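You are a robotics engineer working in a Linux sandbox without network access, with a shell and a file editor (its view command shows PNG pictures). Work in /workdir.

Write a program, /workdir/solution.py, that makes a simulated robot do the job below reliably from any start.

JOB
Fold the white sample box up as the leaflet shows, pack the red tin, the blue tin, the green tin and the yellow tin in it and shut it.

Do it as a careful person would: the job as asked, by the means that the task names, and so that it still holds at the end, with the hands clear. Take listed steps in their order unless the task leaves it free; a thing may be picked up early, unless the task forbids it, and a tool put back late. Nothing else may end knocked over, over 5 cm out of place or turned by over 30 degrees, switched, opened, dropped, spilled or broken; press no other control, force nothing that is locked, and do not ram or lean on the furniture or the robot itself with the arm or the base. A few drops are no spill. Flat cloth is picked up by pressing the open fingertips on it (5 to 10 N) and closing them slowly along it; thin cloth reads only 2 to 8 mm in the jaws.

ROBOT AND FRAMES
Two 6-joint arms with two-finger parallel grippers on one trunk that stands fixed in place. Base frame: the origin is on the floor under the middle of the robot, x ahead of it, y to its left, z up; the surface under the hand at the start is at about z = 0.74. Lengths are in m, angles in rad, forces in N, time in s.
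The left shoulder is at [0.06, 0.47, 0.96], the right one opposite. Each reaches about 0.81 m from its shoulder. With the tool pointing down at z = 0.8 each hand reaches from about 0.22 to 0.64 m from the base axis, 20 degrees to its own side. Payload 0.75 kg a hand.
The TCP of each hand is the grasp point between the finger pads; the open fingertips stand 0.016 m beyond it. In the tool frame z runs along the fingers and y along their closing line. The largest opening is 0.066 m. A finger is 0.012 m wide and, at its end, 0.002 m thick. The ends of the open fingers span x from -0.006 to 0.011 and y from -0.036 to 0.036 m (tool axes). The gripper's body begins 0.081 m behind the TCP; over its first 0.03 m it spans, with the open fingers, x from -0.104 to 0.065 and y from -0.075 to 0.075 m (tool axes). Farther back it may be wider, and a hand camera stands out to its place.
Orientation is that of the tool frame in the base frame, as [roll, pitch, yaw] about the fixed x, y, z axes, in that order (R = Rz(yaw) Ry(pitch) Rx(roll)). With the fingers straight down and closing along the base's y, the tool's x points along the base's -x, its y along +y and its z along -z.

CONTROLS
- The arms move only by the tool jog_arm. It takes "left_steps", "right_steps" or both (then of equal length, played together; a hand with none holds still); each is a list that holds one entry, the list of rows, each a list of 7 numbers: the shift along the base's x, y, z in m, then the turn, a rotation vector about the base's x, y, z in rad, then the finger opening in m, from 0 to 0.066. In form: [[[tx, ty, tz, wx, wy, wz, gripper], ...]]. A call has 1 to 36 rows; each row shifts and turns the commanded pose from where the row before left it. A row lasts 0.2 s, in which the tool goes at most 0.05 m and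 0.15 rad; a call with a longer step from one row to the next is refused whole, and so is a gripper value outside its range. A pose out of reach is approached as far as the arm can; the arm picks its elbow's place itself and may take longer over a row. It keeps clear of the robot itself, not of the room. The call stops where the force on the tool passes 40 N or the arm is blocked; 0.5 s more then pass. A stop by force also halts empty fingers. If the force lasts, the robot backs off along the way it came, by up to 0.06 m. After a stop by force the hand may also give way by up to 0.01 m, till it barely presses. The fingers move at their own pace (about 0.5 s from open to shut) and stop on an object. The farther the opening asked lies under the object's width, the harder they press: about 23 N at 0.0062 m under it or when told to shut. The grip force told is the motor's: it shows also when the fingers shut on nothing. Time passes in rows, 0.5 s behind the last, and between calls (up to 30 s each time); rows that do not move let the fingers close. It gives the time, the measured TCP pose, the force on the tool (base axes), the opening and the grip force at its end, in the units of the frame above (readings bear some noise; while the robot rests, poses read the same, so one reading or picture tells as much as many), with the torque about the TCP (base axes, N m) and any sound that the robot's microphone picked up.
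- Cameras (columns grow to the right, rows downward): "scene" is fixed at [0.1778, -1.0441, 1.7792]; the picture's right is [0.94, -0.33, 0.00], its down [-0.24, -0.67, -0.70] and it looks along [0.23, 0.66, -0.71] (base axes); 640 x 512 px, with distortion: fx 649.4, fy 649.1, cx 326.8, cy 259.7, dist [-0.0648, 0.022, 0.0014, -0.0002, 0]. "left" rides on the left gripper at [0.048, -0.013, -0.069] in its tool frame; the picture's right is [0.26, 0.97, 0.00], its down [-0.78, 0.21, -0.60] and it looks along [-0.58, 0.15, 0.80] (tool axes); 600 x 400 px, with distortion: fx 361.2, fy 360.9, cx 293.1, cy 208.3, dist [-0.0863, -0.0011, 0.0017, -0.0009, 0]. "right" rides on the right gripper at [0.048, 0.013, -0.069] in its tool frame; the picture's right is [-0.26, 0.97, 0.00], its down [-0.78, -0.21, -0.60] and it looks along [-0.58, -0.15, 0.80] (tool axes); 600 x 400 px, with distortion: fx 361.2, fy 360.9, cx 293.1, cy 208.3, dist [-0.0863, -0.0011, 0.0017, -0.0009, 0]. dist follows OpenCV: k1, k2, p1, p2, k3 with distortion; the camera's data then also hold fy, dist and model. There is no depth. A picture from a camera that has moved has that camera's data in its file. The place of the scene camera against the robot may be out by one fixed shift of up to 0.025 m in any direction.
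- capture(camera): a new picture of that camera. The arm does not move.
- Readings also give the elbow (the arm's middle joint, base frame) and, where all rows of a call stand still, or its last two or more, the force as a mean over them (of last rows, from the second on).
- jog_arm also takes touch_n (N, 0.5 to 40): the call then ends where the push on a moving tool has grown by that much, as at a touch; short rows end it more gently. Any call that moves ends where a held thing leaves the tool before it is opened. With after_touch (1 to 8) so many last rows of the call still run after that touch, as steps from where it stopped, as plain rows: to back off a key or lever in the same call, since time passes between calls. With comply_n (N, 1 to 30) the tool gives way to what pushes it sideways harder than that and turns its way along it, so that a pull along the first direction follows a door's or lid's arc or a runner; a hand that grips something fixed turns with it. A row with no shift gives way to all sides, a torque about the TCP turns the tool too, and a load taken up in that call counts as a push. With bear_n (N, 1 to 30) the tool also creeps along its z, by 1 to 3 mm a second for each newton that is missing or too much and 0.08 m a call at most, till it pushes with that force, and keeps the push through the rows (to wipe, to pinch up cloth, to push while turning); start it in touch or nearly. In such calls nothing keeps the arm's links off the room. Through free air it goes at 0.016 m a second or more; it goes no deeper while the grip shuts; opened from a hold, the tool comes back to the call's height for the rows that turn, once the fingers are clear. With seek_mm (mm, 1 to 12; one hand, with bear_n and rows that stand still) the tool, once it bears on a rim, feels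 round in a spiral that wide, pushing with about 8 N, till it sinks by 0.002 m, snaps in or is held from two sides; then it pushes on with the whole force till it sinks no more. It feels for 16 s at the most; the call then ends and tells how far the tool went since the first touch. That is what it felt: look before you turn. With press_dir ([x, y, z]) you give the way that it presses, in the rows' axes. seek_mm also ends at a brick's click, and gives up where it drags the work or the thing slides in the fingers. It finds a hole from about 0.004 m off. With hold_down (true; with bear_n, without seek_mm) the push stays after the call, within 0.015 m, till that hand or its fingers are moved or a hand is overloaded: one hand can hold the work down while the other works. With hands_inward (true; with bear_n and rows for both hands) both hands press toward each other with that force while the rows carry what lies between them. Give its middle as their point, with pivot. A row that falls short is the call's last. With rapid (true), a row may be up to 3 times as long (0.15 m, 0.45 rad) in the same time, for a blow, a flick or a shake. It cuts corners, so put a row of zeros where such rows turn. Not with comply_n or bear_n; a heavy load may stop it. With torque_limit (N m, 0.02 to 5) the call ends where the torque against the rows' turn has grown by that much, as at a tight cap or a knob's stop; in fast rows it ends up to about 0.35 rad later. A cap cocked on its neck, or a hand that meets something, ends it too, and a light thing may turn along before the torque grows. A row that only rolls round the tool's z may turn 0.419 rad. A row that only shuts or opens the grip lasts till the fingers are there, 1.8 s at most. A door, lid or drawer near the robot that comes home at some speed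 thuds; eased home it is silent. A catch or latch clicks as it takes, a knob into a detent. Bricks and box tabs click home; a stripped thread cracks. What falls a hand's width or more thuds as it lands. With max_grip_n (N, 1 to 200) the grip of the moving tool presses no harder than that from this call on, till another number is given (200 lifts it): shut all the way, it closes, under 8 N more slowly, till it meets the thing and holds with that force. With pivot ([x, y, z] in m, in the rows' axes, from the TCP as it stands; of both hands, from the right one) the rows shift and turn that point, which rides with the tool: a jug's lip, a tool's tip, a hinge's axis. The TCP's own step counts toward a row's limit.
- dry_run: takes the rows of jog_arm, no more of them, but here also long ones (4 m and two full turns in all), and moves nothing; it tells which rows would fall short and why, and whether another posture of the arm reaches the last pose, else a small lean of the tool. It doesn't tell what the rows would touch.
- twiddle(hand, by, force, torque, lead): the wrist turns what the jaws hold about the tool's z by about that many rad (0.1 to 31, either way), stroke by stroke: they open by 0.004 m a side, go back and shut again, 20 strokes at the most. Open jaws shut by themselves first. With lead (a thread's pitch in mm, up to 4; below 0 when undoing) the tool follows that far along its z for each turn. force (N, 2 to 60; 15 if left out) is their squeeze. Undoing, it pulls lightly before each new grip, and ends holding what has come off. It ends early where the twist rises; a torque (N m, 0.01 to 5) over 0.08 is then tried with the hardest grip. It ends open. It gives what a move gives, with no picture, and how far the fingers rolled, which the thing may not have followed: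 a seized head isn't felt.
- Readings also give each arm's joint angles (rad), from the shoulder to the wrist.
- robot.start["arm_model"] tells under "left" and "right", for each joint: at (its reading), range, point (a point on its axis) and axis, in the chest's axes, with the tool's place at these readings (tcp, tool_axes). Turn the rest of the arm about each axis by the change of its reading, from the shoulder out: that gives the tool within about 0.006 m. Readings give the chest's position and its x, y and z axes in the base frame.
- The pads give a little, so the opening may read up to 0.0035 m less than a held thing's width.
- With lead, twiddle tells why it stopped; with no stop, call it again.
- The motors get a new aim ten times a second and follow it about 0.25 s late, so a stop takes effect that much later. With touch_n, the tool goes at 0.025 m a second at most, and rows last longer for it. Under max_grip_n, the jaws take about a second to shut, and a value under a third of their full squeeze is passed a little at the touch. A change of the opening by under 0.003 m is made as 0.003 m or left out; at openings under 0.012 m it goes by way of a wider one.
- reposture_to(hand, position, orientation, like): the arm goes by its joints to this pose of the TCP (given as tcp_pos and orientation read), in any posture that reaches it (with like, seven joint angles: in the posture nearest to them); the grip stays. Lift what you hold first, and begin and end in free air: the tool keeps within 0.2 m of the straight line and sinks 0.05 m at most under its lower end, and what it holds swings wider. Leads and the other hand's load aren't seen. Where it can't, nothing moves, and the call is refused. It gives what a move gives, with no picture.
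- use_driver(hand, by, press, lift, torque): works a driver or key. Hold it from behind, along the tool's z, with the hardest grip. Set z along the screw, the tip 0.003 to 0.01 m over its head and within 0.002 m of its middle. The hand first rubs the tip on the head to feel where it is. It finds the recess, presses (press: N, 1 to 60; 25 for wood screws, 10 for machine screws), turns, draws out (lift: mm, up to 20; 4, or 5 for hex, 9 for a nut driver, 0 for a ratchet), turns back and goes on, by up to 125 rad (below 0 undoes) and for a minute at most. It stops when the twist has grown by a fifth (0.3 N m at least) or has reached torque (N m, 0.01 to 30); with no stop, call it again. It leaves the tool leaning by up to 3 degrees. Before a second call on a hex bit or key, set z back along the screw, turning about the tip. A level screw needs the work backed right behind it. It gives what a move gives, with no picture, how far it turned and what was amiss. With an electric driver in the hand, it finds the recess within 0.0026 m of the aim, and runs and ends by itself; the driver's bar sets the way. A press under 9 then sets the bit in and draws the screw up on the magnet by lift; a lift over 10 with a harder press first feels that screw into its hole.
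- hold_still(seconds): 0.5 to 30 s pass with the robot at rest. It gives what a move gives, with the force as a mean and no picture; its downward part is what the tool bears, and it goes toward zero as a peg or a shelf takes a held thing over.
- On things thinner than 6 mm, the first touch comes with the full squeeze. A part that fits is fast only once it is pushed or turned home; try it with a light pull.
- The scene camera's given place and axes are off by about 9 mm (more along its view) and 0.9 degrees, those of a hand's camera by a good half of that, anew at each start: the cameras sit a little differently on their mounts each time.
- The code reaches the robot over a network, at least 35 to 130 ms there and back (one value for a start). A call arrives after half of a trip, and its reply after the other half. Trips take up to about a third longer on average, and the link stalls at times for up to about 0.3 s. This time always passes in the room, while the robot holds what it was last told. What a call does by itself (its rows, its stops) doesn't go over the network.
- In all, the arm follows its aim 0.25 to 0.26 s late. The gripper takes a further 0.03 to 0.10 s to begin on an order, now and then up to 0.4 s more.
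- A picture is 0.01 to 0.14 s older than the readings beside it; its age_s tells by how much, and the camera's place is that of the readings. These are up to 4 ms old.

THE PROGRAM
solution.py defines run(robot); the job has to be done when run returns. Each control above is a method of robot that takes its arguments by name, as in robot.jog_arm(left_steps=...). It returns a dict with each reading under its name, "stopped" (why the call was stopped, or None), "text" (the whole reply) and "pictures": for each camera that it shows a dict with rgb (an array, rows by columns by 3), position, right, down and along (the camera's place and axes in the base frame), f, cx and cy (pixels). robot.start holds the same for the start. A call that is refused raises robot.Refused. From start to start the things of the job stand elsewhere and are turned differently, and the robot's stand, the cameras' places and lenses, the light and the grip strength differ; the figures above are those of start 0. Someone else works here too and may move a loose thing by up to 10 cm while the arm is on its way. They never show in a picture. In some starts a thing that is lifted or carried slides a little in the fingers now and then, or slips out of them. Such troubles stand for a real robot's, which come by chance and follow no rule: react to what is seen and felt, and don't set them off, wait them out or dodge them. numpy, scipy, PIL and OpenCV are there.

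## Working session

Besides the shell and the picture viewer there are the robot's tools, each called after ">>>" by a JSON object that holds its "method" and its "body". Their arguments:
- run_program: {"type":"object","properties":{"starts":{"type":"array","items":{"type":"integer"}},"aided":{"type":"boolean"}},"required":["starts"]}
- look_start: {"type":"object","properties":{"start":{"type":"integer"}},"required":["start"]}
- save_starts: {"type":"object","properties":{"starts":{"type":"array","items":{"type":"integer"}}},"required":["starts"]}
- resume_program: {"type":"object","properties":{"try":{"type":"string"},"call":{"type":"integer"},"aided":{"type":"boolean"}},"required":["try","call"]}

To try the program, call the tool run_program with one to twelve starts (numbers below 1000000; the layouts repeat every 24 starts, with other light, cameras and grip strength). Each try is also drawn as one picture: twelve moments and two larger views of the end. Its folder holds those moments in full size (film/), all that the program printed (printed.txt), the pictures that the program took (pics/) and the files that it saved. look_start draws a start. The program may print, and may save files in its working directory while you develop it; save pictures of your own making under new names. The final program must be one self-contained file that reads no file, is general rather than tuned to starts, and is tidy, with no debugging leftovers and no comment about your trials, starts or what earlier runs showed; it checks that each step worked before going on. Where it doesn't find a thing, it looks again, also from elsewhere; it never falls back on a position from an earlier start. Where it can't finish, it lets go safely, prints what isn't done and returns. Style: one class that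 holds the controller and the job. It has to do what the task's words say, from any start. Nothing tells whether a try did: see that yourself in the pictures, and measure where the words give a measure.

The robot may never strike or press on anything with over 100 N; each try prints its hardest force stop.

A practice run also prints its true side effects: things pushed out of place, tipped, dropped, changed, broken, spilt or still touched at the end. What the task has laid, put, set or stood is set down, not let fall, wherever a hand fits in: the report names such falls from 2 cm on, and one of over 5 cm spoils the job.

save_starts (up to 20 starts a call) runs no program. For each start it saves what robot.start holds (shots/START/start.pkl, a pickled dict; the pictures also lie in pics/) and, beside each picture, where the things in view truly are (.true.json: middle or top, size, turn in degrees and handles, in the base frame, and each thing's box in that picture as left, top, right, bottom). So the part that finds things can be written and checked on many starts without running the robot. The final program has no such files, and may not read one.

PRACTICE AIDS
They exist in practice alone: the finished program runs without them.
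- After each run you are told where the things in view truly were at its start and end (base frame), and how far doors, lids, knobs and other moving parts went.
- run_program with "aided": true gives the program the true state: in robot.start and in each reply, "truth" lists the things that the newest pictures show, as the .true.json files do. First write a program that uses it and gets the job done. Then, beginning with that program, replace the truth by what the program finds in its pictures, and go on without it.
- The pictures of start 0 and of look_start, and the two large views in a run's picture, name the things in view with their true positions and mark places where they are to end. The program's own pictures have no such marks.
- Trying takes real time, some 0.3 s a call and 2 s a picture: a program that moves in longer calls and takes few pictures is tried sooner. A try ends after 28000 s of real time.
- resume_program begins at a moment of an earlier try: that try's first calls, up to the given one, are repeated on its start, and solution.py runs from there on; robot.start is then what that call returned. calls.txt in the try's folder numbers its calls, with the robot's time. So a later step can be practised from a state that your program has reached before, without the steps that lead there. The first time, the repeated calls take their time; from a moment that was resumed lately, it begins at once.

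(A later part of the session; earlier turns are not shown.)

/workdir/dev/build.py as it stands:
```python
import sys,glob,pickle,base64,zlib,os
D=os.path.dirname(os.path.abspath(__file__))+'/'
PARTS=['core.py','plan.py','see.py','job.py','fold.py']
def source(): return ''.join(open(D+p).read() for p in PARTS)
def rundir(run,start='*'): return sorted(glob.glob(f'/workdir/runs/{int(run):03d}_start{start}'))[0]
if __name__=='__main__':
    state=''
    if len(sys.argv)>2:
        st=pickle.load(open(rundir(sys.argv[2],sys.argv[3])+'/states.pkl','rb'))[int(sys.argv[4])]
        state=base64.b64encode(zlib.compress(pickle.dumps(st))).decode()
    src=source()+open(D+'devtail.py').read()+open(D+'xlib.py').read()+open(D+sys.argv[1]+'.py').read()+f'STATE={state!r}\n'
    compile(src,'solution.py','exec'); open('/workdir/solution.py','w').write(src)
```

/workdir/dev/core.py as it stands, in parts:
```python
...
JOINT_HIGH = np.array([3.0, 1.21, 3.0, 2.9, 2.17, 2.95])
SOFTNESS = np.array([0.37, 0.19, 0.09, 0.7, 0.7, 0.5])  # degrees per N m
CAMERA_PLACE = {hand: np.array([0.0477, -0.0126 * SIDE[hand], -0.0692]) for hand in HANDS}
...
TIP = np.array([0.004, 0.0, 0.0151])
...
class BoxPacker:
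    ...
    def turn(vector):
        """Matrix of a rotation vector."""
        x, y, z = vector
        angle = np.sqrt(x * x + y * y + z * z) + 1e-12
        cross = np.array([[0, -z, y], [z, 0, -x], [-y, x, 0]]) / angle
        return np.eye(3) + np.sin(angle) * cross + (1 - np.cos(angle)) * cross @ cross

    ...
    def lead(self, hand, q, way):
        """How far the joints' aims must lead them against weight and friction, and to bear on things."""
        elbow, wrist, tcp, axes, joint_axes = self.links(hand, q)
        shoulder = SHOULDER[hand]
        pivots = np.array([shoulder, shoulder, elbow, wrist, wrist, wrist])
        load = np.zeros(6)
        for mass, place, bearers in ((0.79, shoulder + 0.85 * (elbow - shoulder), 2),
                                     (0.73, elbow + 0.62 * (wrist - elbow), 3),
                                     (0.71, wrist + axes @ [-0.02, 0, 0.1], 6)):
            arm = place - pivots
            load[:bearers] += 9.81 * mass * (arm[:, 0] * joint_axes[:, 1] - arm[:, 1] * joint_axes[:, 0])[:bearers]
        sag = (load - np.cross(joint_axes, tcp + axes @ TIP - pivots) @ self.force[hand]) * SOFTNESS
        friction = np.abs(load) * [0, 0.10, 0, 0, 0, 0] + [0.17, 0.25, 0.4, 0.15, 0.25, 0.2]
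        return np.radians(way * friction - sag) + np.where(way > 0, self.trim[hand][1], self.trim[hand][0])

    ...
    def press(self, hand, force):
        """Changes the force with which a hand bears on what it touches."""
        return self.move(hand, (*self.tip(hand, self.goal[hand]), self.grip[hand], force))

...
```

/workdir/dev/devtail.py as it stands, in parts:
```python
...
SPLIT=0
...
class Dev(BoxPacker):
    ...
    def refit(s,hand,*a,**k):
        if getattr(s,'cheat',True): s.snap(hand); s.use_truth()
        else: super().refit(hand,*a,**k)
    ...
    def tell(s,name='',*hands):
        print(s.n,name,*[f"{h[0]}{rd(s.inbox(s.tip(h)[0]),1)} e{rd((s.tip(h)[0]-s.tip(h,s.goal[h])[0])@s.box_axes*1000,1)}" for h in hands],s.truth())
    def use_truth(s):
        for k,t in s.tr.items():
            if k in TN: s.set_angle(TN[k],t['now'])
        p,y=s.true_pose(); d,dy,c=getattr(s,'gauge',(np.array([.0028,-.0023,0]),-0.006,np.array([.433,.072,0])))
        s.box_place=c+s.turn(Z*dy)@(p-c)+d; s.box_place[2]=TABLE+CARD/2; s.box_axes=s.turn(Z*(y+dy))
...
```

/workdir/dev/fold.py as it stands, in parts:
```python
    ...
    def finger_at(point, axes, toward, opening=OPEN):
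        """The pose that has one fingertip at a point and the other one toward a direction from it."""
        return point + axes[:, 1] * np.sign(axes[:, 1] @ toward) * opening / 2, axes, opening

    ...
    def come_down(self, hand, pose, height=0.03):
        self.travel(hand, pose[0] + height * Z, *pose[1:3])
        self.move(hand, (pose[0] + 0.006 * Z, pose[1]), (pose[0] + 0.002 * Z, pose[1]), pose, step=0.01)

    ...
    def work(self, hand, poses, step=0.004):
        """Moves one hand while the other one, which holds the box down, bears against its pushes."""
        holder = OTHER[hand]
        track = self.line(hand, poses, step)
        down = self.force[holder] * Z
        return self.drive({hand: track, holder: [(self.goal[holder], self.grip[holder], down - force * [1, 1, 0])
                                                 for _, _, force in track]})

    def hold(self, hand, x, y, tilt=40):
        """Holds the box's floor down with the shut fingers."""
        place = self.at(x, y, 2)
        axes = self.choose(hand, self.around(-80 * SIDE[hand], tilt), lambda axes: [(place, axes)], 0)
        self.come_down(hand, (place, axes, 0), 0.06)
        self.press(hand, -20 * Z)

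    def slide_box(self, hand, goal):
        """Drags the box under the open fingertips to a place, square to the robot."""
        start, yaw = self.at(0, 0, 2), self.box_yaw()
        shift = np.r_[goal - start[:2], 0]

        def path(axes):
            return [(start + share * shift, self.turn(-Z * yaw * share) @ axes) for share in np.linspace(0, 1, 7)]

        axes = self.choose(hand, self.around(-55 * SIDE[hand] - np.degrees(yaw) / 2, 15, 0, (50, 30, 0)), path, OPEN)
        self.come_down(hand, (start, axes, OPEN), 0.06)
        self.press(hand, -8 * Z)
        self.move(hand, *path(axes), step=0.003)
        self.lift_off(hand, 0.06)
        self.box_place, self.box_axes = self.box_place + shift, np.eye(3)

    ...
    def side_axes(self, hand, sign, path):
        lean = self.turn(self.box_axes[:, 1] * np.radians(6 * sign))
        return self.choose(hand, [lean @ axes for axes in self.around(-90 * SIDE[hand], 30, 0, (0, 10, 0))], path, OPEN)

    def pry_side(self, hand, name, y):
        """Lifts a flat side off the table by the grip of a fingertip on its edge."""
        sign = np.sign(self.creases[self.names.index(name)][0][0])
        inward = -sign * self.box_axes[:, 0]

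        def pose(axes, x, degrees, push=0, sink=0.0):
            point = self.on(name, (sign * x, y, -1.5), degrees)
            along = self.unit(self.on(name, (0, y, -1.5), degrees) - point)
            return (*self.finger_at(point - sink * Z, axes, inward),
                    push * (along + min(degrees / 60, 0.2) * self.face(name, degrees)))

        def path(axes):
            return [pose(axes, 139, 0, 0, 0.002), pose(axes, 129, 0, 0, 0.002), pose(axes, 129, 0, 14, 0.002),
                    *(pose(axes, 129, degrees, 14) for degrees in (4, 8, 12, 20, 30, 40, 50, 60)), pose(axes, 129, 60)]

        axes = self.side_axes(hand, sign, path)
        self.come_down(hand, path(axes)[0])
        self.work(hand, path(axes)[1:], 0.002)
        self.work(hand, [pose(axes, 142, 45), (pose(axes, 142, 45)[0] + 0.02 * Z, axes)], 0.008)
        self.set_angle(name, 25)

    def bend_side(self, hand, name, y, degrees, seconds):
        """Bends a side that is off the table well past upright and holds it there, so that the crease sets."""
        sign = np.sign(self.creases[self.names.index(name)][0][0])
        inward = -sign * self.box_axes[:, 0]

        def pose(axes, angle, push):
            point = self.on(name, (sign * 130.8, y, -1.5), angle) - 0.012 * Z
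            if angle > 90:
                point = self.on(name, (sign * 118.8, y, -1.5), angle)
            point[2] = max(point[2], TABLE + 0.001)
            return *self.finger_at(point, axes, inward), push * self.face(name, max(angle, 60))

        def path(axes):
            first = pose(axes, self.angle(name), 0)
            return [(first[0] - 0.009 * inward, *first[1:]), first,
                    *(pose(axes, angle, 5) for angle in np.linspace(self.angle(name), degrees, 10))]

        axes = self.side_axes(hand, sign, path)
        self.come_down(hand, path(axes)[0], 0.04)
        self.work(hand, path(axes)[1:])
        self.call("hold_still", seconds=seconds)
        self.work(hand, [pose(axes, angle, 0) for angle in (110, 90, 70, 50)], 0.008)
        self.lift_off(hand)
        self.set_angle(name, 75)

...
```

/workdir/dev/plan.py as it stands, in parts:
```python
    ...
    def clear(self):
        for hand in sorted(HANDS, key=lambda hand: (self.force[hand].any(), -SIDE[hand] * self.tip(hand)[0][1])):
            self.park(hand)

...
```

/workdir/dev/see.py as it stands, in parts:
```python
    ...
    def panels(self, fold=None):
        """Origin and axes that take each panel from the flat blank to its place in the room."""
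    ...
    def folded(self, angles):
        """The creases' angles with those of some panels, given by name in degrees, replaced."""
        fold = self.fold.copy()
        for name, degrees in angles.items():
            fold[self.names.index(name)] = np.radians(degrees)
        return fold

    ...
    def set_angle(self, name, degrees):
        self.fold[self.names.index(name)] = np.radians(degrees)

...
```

```bash
cd /workdir; cat $(ls -d runs/* | tail -1)/notes.txt
```

```text
55: l[106, -11, 32] e[0, -1, 0] g66 F6 box [400, 17, 741] y-1 t0  <travel
56: l[108, -11, 6] e[1, -1, 5] g66 F23 box [400, 17, 741] y-1 t0  <come_down
57: l[101, -10, 6] e[5, 0, 4] g66 F28 r[2, -18, 5] e[2, 2, 3] g0 F24 box [400, 17, 741] y-1 t0  <work
58: l[99, -10, 6] e[3, 0, 5] g66 F36 r[4, -18, 6] e[4, 2, 4] g0 F28 box [401, 17, 741] y-1 t0 sR=1 <work
59: l[97, -9, 9] e[1, 1, 3] g66 F32 r[6, -19, 5] e[6, 1, 3] g0 F26 box [399, 17, 741] y0 t0 sR=4 <work
60: l[96, -8, 11] e[0, 2, 2] g66 F37 r[6, -19, 5] e[6, 1, 3] g0 F27 box [399, 17, 741] y0 t0 sR=8 <work
61: l[96, -8, 12] e[1, 2, 1] g66 F29 r[7, -19, 5] e[7, 1, 3] g0 F25 box [398, 17, 741] y0 t0 sR=9 <work
62: l[93, -7, 14] e[-1, 3, -3] g66 F30 r[9, -20, 5] e[9, 0, 3] g0 F25 box [395, 16, 741] y1 t0 sR=10 <work
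63: l[90, -5, 16] e[-2, 5, -6] g66 F36 r[10, -21, 5] e[10, -1, 3] g0 F22 box [392, 16, 741] y2 t0 sR=13 <work
64: l[61, -22, 14] e[-27, -12, -14] g66 F22 r[16, -23, 5] e[16, -3, 3] g0 F19 box [396, 14, 741] y2 t0  <work
65: l[56, -18, 13] e[-28, -8, -19] g66 F25 r[16, -24, 5] e[16, -4, 3] g0 F17 box [396, 13, 741] y2 t0  <work
66: l[54, -15, 15] e[-24, -5, -21] g66 F24 r[16, -24, 5] e[16, -4, 3] g0 F18 box [396, 13, 741] y2 t0  <work
67: l[75, -11, 33] e[-4, -1, -4] g66 F17 r[15, -24, 5] e[15, -4, 3] g0 F17 box [395, 13, 741] y2 t0  <work
68: l[96, -10, 41] e[1, 0, 1] g66 F23 r[15, -24, 5] e[15, -4, 3] g0 F16 box [395, 13, 741] y2 t0  <work
69: l[96, -9, 57] e[0, 1, -3] g66 F18 r[15, -24, 5] e[15, -4, 3] g0 F16 box [395, 13, 741] y2 t0  <work
71: l[100, -12, 78] e[1, 1, -2] g66 F6 box [395, 13, 741] y2 t0  <lift_off
72: l[-106, -11, 32] e[0, -1, 0] g66 F5 box [395, 13, 741] y2 t0  <travel
73: l[-106, -12, 2] e[0, -2, 1] g66 F11 box [395, 13, 741] y2 t0  <come_down
74: l[-97, -11, 1] e[-1, -1, 0] g66 F11 r[18, -22, 5] e[15, -4, 3] g0 F17 box [395, 13, 741] y2 t0  <work
75: l[-96, -11, 1] e[0, -1, 0] g66 F23 r[12, -20, 6] e[10, -2, 4] g0 F23 box [396, 13, 742] y2 t0  <work
76: l[-96, -11, 1] e[0, -1, -5] g66 F18 r[9, -17, 5] e[6, 1, 3] g0 F22 box [396, 14, 741] y2 t0  <work
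77: l[-96, -11, 2] e[0, -1, -6] g66 F19 r[8, -17, 5] e[6, 1, 3] g0 F23 box [396, 14, 741] y2 t0 sL=2 <work
78: l[-95, -11, 5] e[0, -1, -6] g66 F20 r[8, -17, 5] e[6, 1, 3] g0 F23 box [396, 14, 741] y2 t0 sL=5 <work
79: l[-95, -10, 9] e[-1, 0, -8] g66 F19 r[8, -17, 5] e[5, 1, 3] g0 F21 box [396, 14, 741] y2 t0 sL=11 <work
80: l[-94, -8, 10] e[-2, 2, -12] g66 F20 r[7, -16, 5] e[4, 2, 3] g0 F19 box [397, 15, 741] y1 t0 sL=13 <work
81: l[-94, -7, 13] e[-5, 3, -15] g66 F18 r[6, -16, 5] e[3, 2, 3] g0 F19 box [397, 15, 741] y1 t0 sL=18 <work
82: l[-91, -7, 19] e[-7, 3, -14] g66 F18 r[6, -15, 5] e[3, 3, 3] g0 F20 box [398, 16, 741] y1 t0 sL=27 <work
83: l[-90, -7, 21] e[-11, 3, -15] g66 F18 r[6, -15, 5] e[3, 3, 3] g0 F20 box [398, 16, 741] y1 t0 sL=32 <work
84: l[-87, -7, 24] e[-8, 3, -13] g66 F12 r[7, -15, 5] e[4, 3, 3] g0 F18 box [399, 16, 741] y1 t0 sL=36 <work
85: l[-95, -10, 37] e[1, 0, -3] g66 F18 r[7, -15, 5] e[4, 3, 3] g0 F18 box [399, 16, 741] y1 t0 sL=13 <work
86: l[-95, -10, 57] e[1, 0, -3] g66 F9 r[7, -15, 5] e[4, 3, 3] g0 F18 box [399, 16, 741] y1 t0 sL=13 <work
88: l[-98, -14, 77] e[0, 0, -2] g66 F8 box [399, 16, 741] y1 t0 sL=13 <lift_off
```

```bash
cd /workdir; python3 - <<'EOF'
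s=open('dev/core.py').read()
s=s.replace("SOFTNESS = np.array([0.37, 0.19, 0.09, 0.7, 0.7, 0.5])","SOFTNESS = np.array([0.37, 0.31, 0.16, 0.7, 0.7, 0.5])")
s=s.replace("        sag = (load - np.cross(joint_axes, tcp + axes @ TIP - pivots) @ self.force[hand]) * SOFTNESS\n","""        sag = load * [0, 0.19, 0.09, 0.7, 0.7, 0.5]
        sag -= np.cross(joint_axes, tcp + axes @ TIP - pivots) @ self.force[hand] * SOFTNESS
""")
open('dev/core.py','w').write(s)
s=open('dev/fold.py').read()
i=s.index("    def pry_side"); j=s.index("    def bend_side")
s=s[:i]+'''    def pry_side(self, hand, name, ear, edge, normal, push=9):
        """Lifts a flat side by the grip of a fingertip's corner on the edge of its ear, which bends easily."""
        sign = np.sign(edge[0])
        inward = -sign * self.box_axes[:, 0]
        panel = self.names.index(ear)

        def pose(axes, depth, side_angle, ear_angle, force=0, sink=0.0):
            origins, frames = self.panels(self.folded({name: side_angle, ear: ear_angle}))
            point = origins[panel] + frames[panel] @ (np.r_[edge, -1.5] + depth * np.r_[normal, 0]) / 1000
            corner = 0.0047 * axes[:, 0] * np.sign(axes[2, 0])
            way = self.turn(self.box_axes[:, 1] * np.radians(-0.5 * sign * side_angle)) @ self.box_axes[:, :2] @ normal
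            return *self.finger_at(point + corner - sink * Z, axes, inward), force * way

        def path(axes):
            return [pose(axes, -6, 0, 0, 0, 0.003), pose(axes, 2, 0, 0, push, 0.003),
                    *(pose(axes, 2, *angles, push) for angles in ((2, 12), (8, 25), (20, 32), (35, 35), (50, 35), (60, 35)))]

        axes = self.side_axes(hand, sign, path)
        self.come_down(hand, path(axes)[0])
        self.work(hand, path(axes)[1:2], 0.002)
        self.work(hand, path(axes)[2:], 0.003)
        away = pose(axes, 2, 60, 35)
        self.work(hand, [away, (away[0] - 0.02 * inward, axes), (away[0] - 0.02 * inward + 0.02 * Z, axes)], 0.008)
        self.set_angle(name, 25)

'''+s[j:]
s=s.replace("self.press(hand, -20 * Z)","self.press(hand, -15 * Z)").replace("self.press(hand, -8 * Z)","self.press(hand, -5 * Z)").replace("down - force * [1, 1, 0])","down - force * [0.7, 0.7, 0])")
open('dev/fold.py','w').write(s)
EOF
cat > dev/x5.py <<'EOF'
def exp(s):
    global SPLIT; SPLIT=1
    s.clear(); s.hold('left',0,-95); s.use_truth()
    s.pry_side('right','side right','front ear right',(128.9,-103),(-1,0)); s.refit('right'); s.tell('pried')
    s.clear(); s.hold('left',0,-51); s.use_truth()
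    s.pry_side('right','side left','front ear left',(-124.5,-116.5),(0.88,0.476)); s.refit('right'); s.tell('pried')
EOF
python3 dev/build.py x5 18 7 49 && python3 dev/fake.py | grep -v 'box \[' | head -20
```

```text
(no output)
```

```bash
cd /workdir; ls dev runs
```

```text
dev:
a1.py
a2.py
a3.py
a4.py
a5.py
a6.py
base.py
build.py
core.py
devtail.py
e1.py
e2.py
e3.py
fake.py
fits.pkl
fold.py
job.py
kin.py
lab.py
model.py
plan.py
see.py
show.py
t1.py
t2.py
vis.py
x1.py
x2.py
x3.py
x4.py
x5.py
xlib.py

runs:
003_start0
004_start12
005_start12
006_start17
006_start7
007_start7
008_start7
009_start7
010_start7
011_start7
012_start7
013_start7
014_start7
015_start7
016_start7
017_start7
018_start7
019_start7
```

```bash
cd /workdir; cat dev/core.py
```

```text
"""Folds the white sample box, packs the four tins in it and shuts it."""
import itertools

import cv2
import numpy as np
from scipy.optimize import least_squares
from scipy.spatial.transform import Rotation

HANDS = ("left", "right")
OTHER = {"left": "right", "right": "left"}
SIDE = {"left": 1, "right": -1}
X, Y, Z = np.eye(3)
TABLE = 0.74
OPEN = 0.066

# The arm: links, joint ranges, the hand camera's mount and the middle of the fingertips (tool axes).
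SHOULDER = {hand: np.array([0.06, 0.47 * SIDE[hand], 0.96]) for hand in HANDS}
UPPER_ARM = np.array([0.05955, 0.0, 0.3])
FOREARM = 0.3
WRIST_TO_TCP = 0.19974
JOINT_LOW = np.array([-3.0, -1.7, 0.27, -2.9, 0.25, -2.95])
JOINT_HIGH = np.array([3.0, 1.21, 3.0, 2.9, 2.17, 2.95])
SOFTNESS = np.array([0.37, 0.31, 0.16, 0.7, 0.7, 0.5])  # degrees per N m
CAMERA_PLACE = {hand: np.array([0.0477, -0.0126 * SIDE[hand], -0.0692]) for hand in HANDS}
CAMERA_TURN = {"left": np.radians([-31.15, -23.98, 72.48]), "right": np.radians([-25.67, -33.36, 100.85])}
TIP = np.array([0.004, 0.0, 0.0151])
# The hand's body as blocks (middle, half size) from the fingertips: rail, camera bar and wrist.
BODY = np.array([[[-0.002, 0, -0.105], [0.018, 0.072, 0.017]],
                 [[-0.025, 0, -0.122], [0.087, 0.024, 0.03]],
                 [[-0.004, 0, -0.185], [0.033, 0.036, 0.065]]])
# Spread of an arm's unknowns: joint zeros, its foot's shift and lean, its camera's shift and turn.
ARM_SPREAD = np.r_[[0.03] * 6, [0.005] * 3, [0.004] * 2, [0.006] * 3, [0.008] * 3]

# The blank in mm, as it lies flat: x runs to its right side, y to the lid. Each panel has a parent,
# a point on its crease, the crease's axis and the right half (or right one of a pair) of its outline.
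CARD = 0.003
BLANK = (
    ("floor", None, (0, 0), (1, 0), [(91.5, -81.5), (91.5, 81.5)]),
    ("side*", "floor", (91.5, 0), (0, -1), [(91.5, -78.3), (130.8, -78.3), (130.8, 78.3), (91.5, 78.3)]),
    ("front ear*", "side*", (0, -78.3), (-1, 0),
     [(94.7, -127.5), (118.6, -127.5), (128.9, -108.5), (128.9, -78.3), (94.7, -78.3)]),
    ("back ear*", "side*", (0, 78.3), (1, 0), [(94.5, 78.3), (128.5, 78.3), (128.5, 104), (118.4, 124), (94.5, 124)]),
    ("front", "floor", (0, -81.5), (-1, 0), [(91.5, -120.5), (91.5, -81.5)]),
    ("rim", "front", (0, -120.5), (-1, 0), [(87.3, -127.5), (87.3, -120.5)]),
    ("inner", "rim", (0, -127.5), (-1, 0), [(85, -163), (87.3, -127.5)]),
    ("back", "floor", (0, 81.5), (1, 0), [(91.5, 81.5), (91.5, 120.5)]),
    ("lid", "back", (0, 120.5), (1, 0), [(87.2, 120.5), (87.2, 271)]),
    ("wing*", "lid", (87.2, 0), (0, -1),
     [(87.2, 126), (94.5, 128.2), (101.5, 134), (109, 144), (117.3, 160), (117.3, 253), (87.2, 265)]),
    ("flap", "lid", (0, 271), (1, 0), [(81, 271), (71, 300.5)]),
)
TAB = [(33, -163), (34, -166), (65, -166), (66, -163)]
SLOT = [(32, -72.5), (68, -72.5), (68, -76.5), (32, -76.5)]


class Unfinished(Exception):
    """A step could not be done."""


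class BoxPacker:
    """The controller and the job."""

    def __init__(self, robot):
        self.robot = robot
        self.reading = robot.start
        self.calibration = {hand: np.zeros(len(ARM_SPREAD)) for hand in HANDS}
        self.aim = {hand: self.joints(hand) for hand in HANDS}
        self.goal = {hand: self.joints(hand) for hand in HANDS}
        self.way = {hand: np.ones(6) for hand in HANDS}
        self.trim = {hand: np.zeros((2, 6)) for hand in HANDS}
        self.grip = {hand: OPEN for hand in HANDS}
        self.force = {hand: np.zeros(3) for hand in HANDS}
        self.build_blank()
        self.box_place = np.array([0.0, 0.0, TABLE + CARD / 2])
        self.box_axes = np.eye(3)
        self.fold = np.zeros(len(self.names))

    # ------------------------------------------------------------------ kinematics

    @staticmethod
    def turn(vector):
        """Matrix of a rotation vector."""
        x, y, z = vector
        angle = np.sqrt(x * x + y * y + z * z) + 1e-12
        cross = np.array([[0, -z, y], [z, 0, -x], [-y, x, 0]]) / angle
        return np.eye(3) + np.sin(angle) * cross + (1 - np.cos(angle)) * cross @ cross

    @staticmethod
    def turn_vector(matrix):
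        return Rotation.from_matrix(matrix).as_rotvec()

    @staticmethod
    def unit(vector):
        return np.asarray(vector, float) / (np.linalg.norm(vector, axis=-1, keepdims=True) + 1e-12)

    def pointing(self, azimuth, tilt, roll=0.0):
        """Tool axes with the fingers tilted from straight down toward an azimuth (degrees)."""
        azimuth, tilt, roll = np.radians([azimuth, tilt, roll])
        return self.turn(Z * azimuth) @ self.turn(Y * (np.pi - tilt)) @ self.turn(Z * roll)

    def tool_axes(self, along, closing):
        """Tool axes with the fingers along one way and closing as nearly as can be along another."""
        across = self.unit(np.cross(closing, along))
        return np.column_stack([across, np.cross(self.unit(along), across), self.unit(along)])

    def links(self, hand, q):
        """Elbow, wrist, TCP, tool axes and joint axes for the joint angles q."""
        frames = [np.eye(3)]
        for axis, angle in zip((Z, Y, Y, Z, Y, Z), q):
            frames.append(frames[-1] @ self.turn(axis * angle))
        elbow = SHOULDER[hand] + frames[2] @ UPPER_ARM
        wrist = elbow + frames[3][:, 2] * FOREARM
        axes = np.array([frame[:, column] for frame, column in zip(frames, (2, 1, 1, 2, 1, 2))])
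        return elbow, wrist, wrist + frames[6][:, 2] * WRIST_TO_TCP, frames[6], axes

    def solve(self, hand, tcp, axes):
        """Joint angles for a TCP pose; out of reach, the elbow's angle lies under its range."""
        wrist = tcp - WRIST_TO_TCP * axes[:, 2] - SHOULDER[hand]
        upper, crank = np.linalg.norm(UPPER_ARM), np.arctan2(UPPER_ARM[0], UPPER_ARM[2])
        cosine = (wrist @ wrist - upper ** 2 - FOREARM ** 2) / (2 * upper * FOREARM)
        bend = np.arccos(np.clip(cosine, -1, 1))
        waist = np.arctan2(wrist[1], wrist[0])
        shoulder = (np.arctan2(np.hypot(*wrist[:2]), wrist[2]) - crank
                    - np.arctan2(FOREARM * np.sin(bend), upper + FOREARM * np.cos(bend)))
        rest = (self.turn(Z * waist) @ self.turn(Y * (shoulder + bend + crank))).T @ axes
        return np.array([waist, shoulder, bend + crank - max(cosine - 1, 0), np.arctan2(rest[1, 2], rest[0, 2]),
                         np.arccos(np.clip(rest[2, 2], -1, 1)), np.arctan2(rest[2, 1], -rest[2, 0])])

    def joints(self, hand):
        """Joint angles as read; the TCP reading tells them more finely than the encoders do."""
        axes = Rotation.from_euler("xyz", self.reading[hand + "_orientation"]).as_matrix()
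        return self.solve(hand, np.array(self.reading[hand + "_tcp_pos"]), axes)

    def tip(self, hand, q=None, calibration=None):
        """True place and axes of the fingertips for read joint angles."""
        c = self.calibration[hand] if calibration is None else calibration
        _, _, tcp, axes, _ = self.links(hand, (self.joints(hand) if q is None else q) + c[:6])
        lean = self.turn([c[9], c[10], 0])
        return SHOULDER[hand] + c[6:9] + lean @ (tcp + axes @ TIP - SHOULDER[hand]), lean @ axes

    def joints_for(self, hand, place, axes):
        """The joint readings at which the fingertips truly have this pose."""
        c = self.calibration[hand]
        back = self.turn([c[9], c[10], 0]).T
        tcp = SHOULDER[hand] + back @ (place - axes @ TIP - SHOULDER[hand] - c[6:9])
        return self.solve(hand, tcp, back @ axes) - c[:6]

    def camera(self, hand, q=None, calibration=None):
        """True place and axes (right, down, along) of a hand's camera."""
        c = self.calibration[hand] if calibration is None else calibration
        place, axes = self.tip(hand, q, c)
        return (place + axes @ (CAMERA_PLACE[hand] + c[11:14] - TIP),
                axes @ self.turn(c[14:17]) @ self.turn(CAMERA_TURN[hand]))

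    @staticmethod
    def joint_room(q):
        """How far the joints are from the ends of their ranges; negative beyond them."""
        return min(np.min(q - JOINT_LOW), np.min(JOINT_HIGH - q))

    # ------------------------------------------------------------------ motion

    def call(self, name, **arguments):
        reply = getattr(self.robot, name)(**arguments)
        if "left_tcp_pos" in reply:
            self.reading = reply
        return reply

    def lead(self, hand, q, way):
        """How far the joints' aims must lead them against weight and friction, and to bear on things."""
        elbow, wrist, tcp, axes, joint_axes = self.links(hand, q)
        shoulder = SHOULDER[hand]
        pivots = np.array([shoulder, shoulder, elbow, wrist, wrist, wrist])
        load = np.zeros(6)
        for mass, place, bearers in ((0.79, shoulder + 0.85 * (elbow - shoulder), 2),
                                     (0.73, elbow + 0.62 * (wrist - elbow), 3),
                                     (0.71, wrist + axes @ [-0.02, 0, 0.1], 6)):
            arm = place - pivots
            load[:bearers] += 9.81 * mass * (arm[:, 0] * joint_axes[:, 1] - arm[:, 1] * joint_axes[:, 0])[:bearers]
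        sag = load * [0, 0.19, 0.09, 0.7, 0.7, 0.5]
        sag -= np.cross(joint_axes, tcp + axes @ TIP - pivots) @ self.force[hand] * SOFTNESS
        friction = np.abs(load) * [0, 0.10, 0, 0, 0, 0] + [0.17, 0.25, 0.4, 0.15, 0.25, 0.2]
        return np.radians(way * friction - sag) + np.where(way > 0, self.trim[hand][1], self.trim[hand][0])

    def drive(self, tracks, rest=0, **options):
        """Plays tracks of (joint angles, opening, force), one row each, with sag and friction allowed for."""
        count = max(len(track) for track in tracks.values())
        aims = {}
        for hand, track in tracks.items():
            aims[hand] = [(self.aim[hand], self.grip[hand])]
            extreme = self.goal[hand]
            for q, grip, self.force[hand] in track + track[-1:] * (count - len(track) + rest):
                change = (q - extreme) * self.way[hand]
                self.way[hand] = np.where(change < -0.0012, -self.way[hand], self.way[hand])
                extreme = np.where((change > 0) | (change < -0.0012), q, extreme)
                aim = np.clip(q + self.lead(hand, q, self.way[hand]), JOINT_LOW - 0.05, JOINT_HIGH + 0.005)
                aims[hand].append((aim, grip))
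            self.goal[hand], self.grip[hand] = track[-1][:2]
            self.aim[hand] = aims[hand][-1][0]
        rows = {hand: [] for hand in tracks}
        for k in range(count + rest):
            for parts in range(1, 60):
                cut = {hand: self.rows_between(hand, aims[hand][k][0], *aims[hand][k + 1], parts) for hand in tracks}
                sizes = np.linalg.norm(np.vstack(list(cut.values()))[:, :6].reshape(-1, 2, 3), axis=2)
                if np.all(sizes < [0.049, 0.148]):
                    break
            for hand in tracks:
                rows[hand] += cut[hand]
        total = len(next(iter(rows.values())))
        for first in range(0, total, 36):
            steps = {hand + "_steps": [rows[hand][first:first + 36]] for hand in tracks}
            reply = self.call("jog_arm", **steps, **options)
            if reply["stopped"] or any("out of reach" in key for key in reply):
                return False
        return True

    def rows_between(self, hand, start, end, grip, parts):
        poses = [self.links(hand, start + (end - start) * k / parts)[2:4] for k in range(parts + 1)]
        return [[*map(float, b[0] - a[0]), *map(float, self.turn_vector(b[1] @ a[1].T)), float(grip)]
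                for a, b in zip(poses, poses[1:])]

    def line(self, hand, poses, step):
        """Track along straight lines through poses of (place, axes[, opening[, force]])."""
        last, track = (*self.tip(hand, self.goal[hand]), self.grip[hand], self.force[hand]), []
        for pose in poses:
            pose = tuple(pose) + last[len(pose):]
            shift, twist, push = pose[0] - last[0], self.turn_vector(pose[1] @ last[1].T), pose[3] - last[3]
            count = int(np.max(np.linalg.norm([shift, twist, push], axis=1) / [step, min(20 * step, 0.13), 6])) + 1
            for share in np.arange(1, count + 1) / count:
                q = self.joints_for(hand, last[0] + share * shift, self.turn(share * twist) @ last[1])
                track.append((q, pose[2], last[3] + share * push))
            last = pose
        return track

    def move(self, hand, *poses, step=0.006, **options):
        """Moves the fingertips in straight lines; step is the way per row."""
        return self.drive({hand: self.line(hand, poses, step)}, **options)

    def press(self, hand, force):
        """Changes the force with which a hand bears on what it touches."""
        return self.move(hand, (*self.tip(hand, self.goal[hand]), self.grip[hand], force))

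    def swing(self, hand, stations, grip):
        """Track through joint-angle stations in free air, slowing toward the end."""
        q, track = self.goal[hand], []
        for station in stations:
            way = np.linalg.norm(self.tip(hand, station)[0] - self.tip(hand, q)[0])
            count = int(max(way / 0.035, np.abs(station - q).max() / 0.125)) + 1
            track += [(q + (station - q) * k / count, grip, 0 * Z) for k in range(1, count + 1)]
            q = station
        before = track[-2][0] if len(track) > 1 else self.goal[hand]
        return track[:-1] + [(before + (q - before) * share, grip, 0 * Z) for share in (0.6, 0.9, 1.0)]

    def settle(self, hand, tolerance=0.0012):
        """In free air: learns from what the joints fell short, and corrects till the tips are there."""
        goal = self.goal[hand]
        for _ in range(4):
            q = self.joints(hand)
            self.trim[hand][(self.way[hand] > 0).astype(int), range(6)] += 0.6 * np.clip(goal - q, -0.01, 0.01)
            self.trim[hand] = np.clip(self.trim[hand], -0.015, 0.015)
            if np.linalg.norm(self.tip(hand, goal)[0] - self.tip(hand, q)[0]) < tolerance:
                return
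            self.goal[hand] = q
            self.drive({hand: [(goal, self.grip[hand])]}, rest=1)
```

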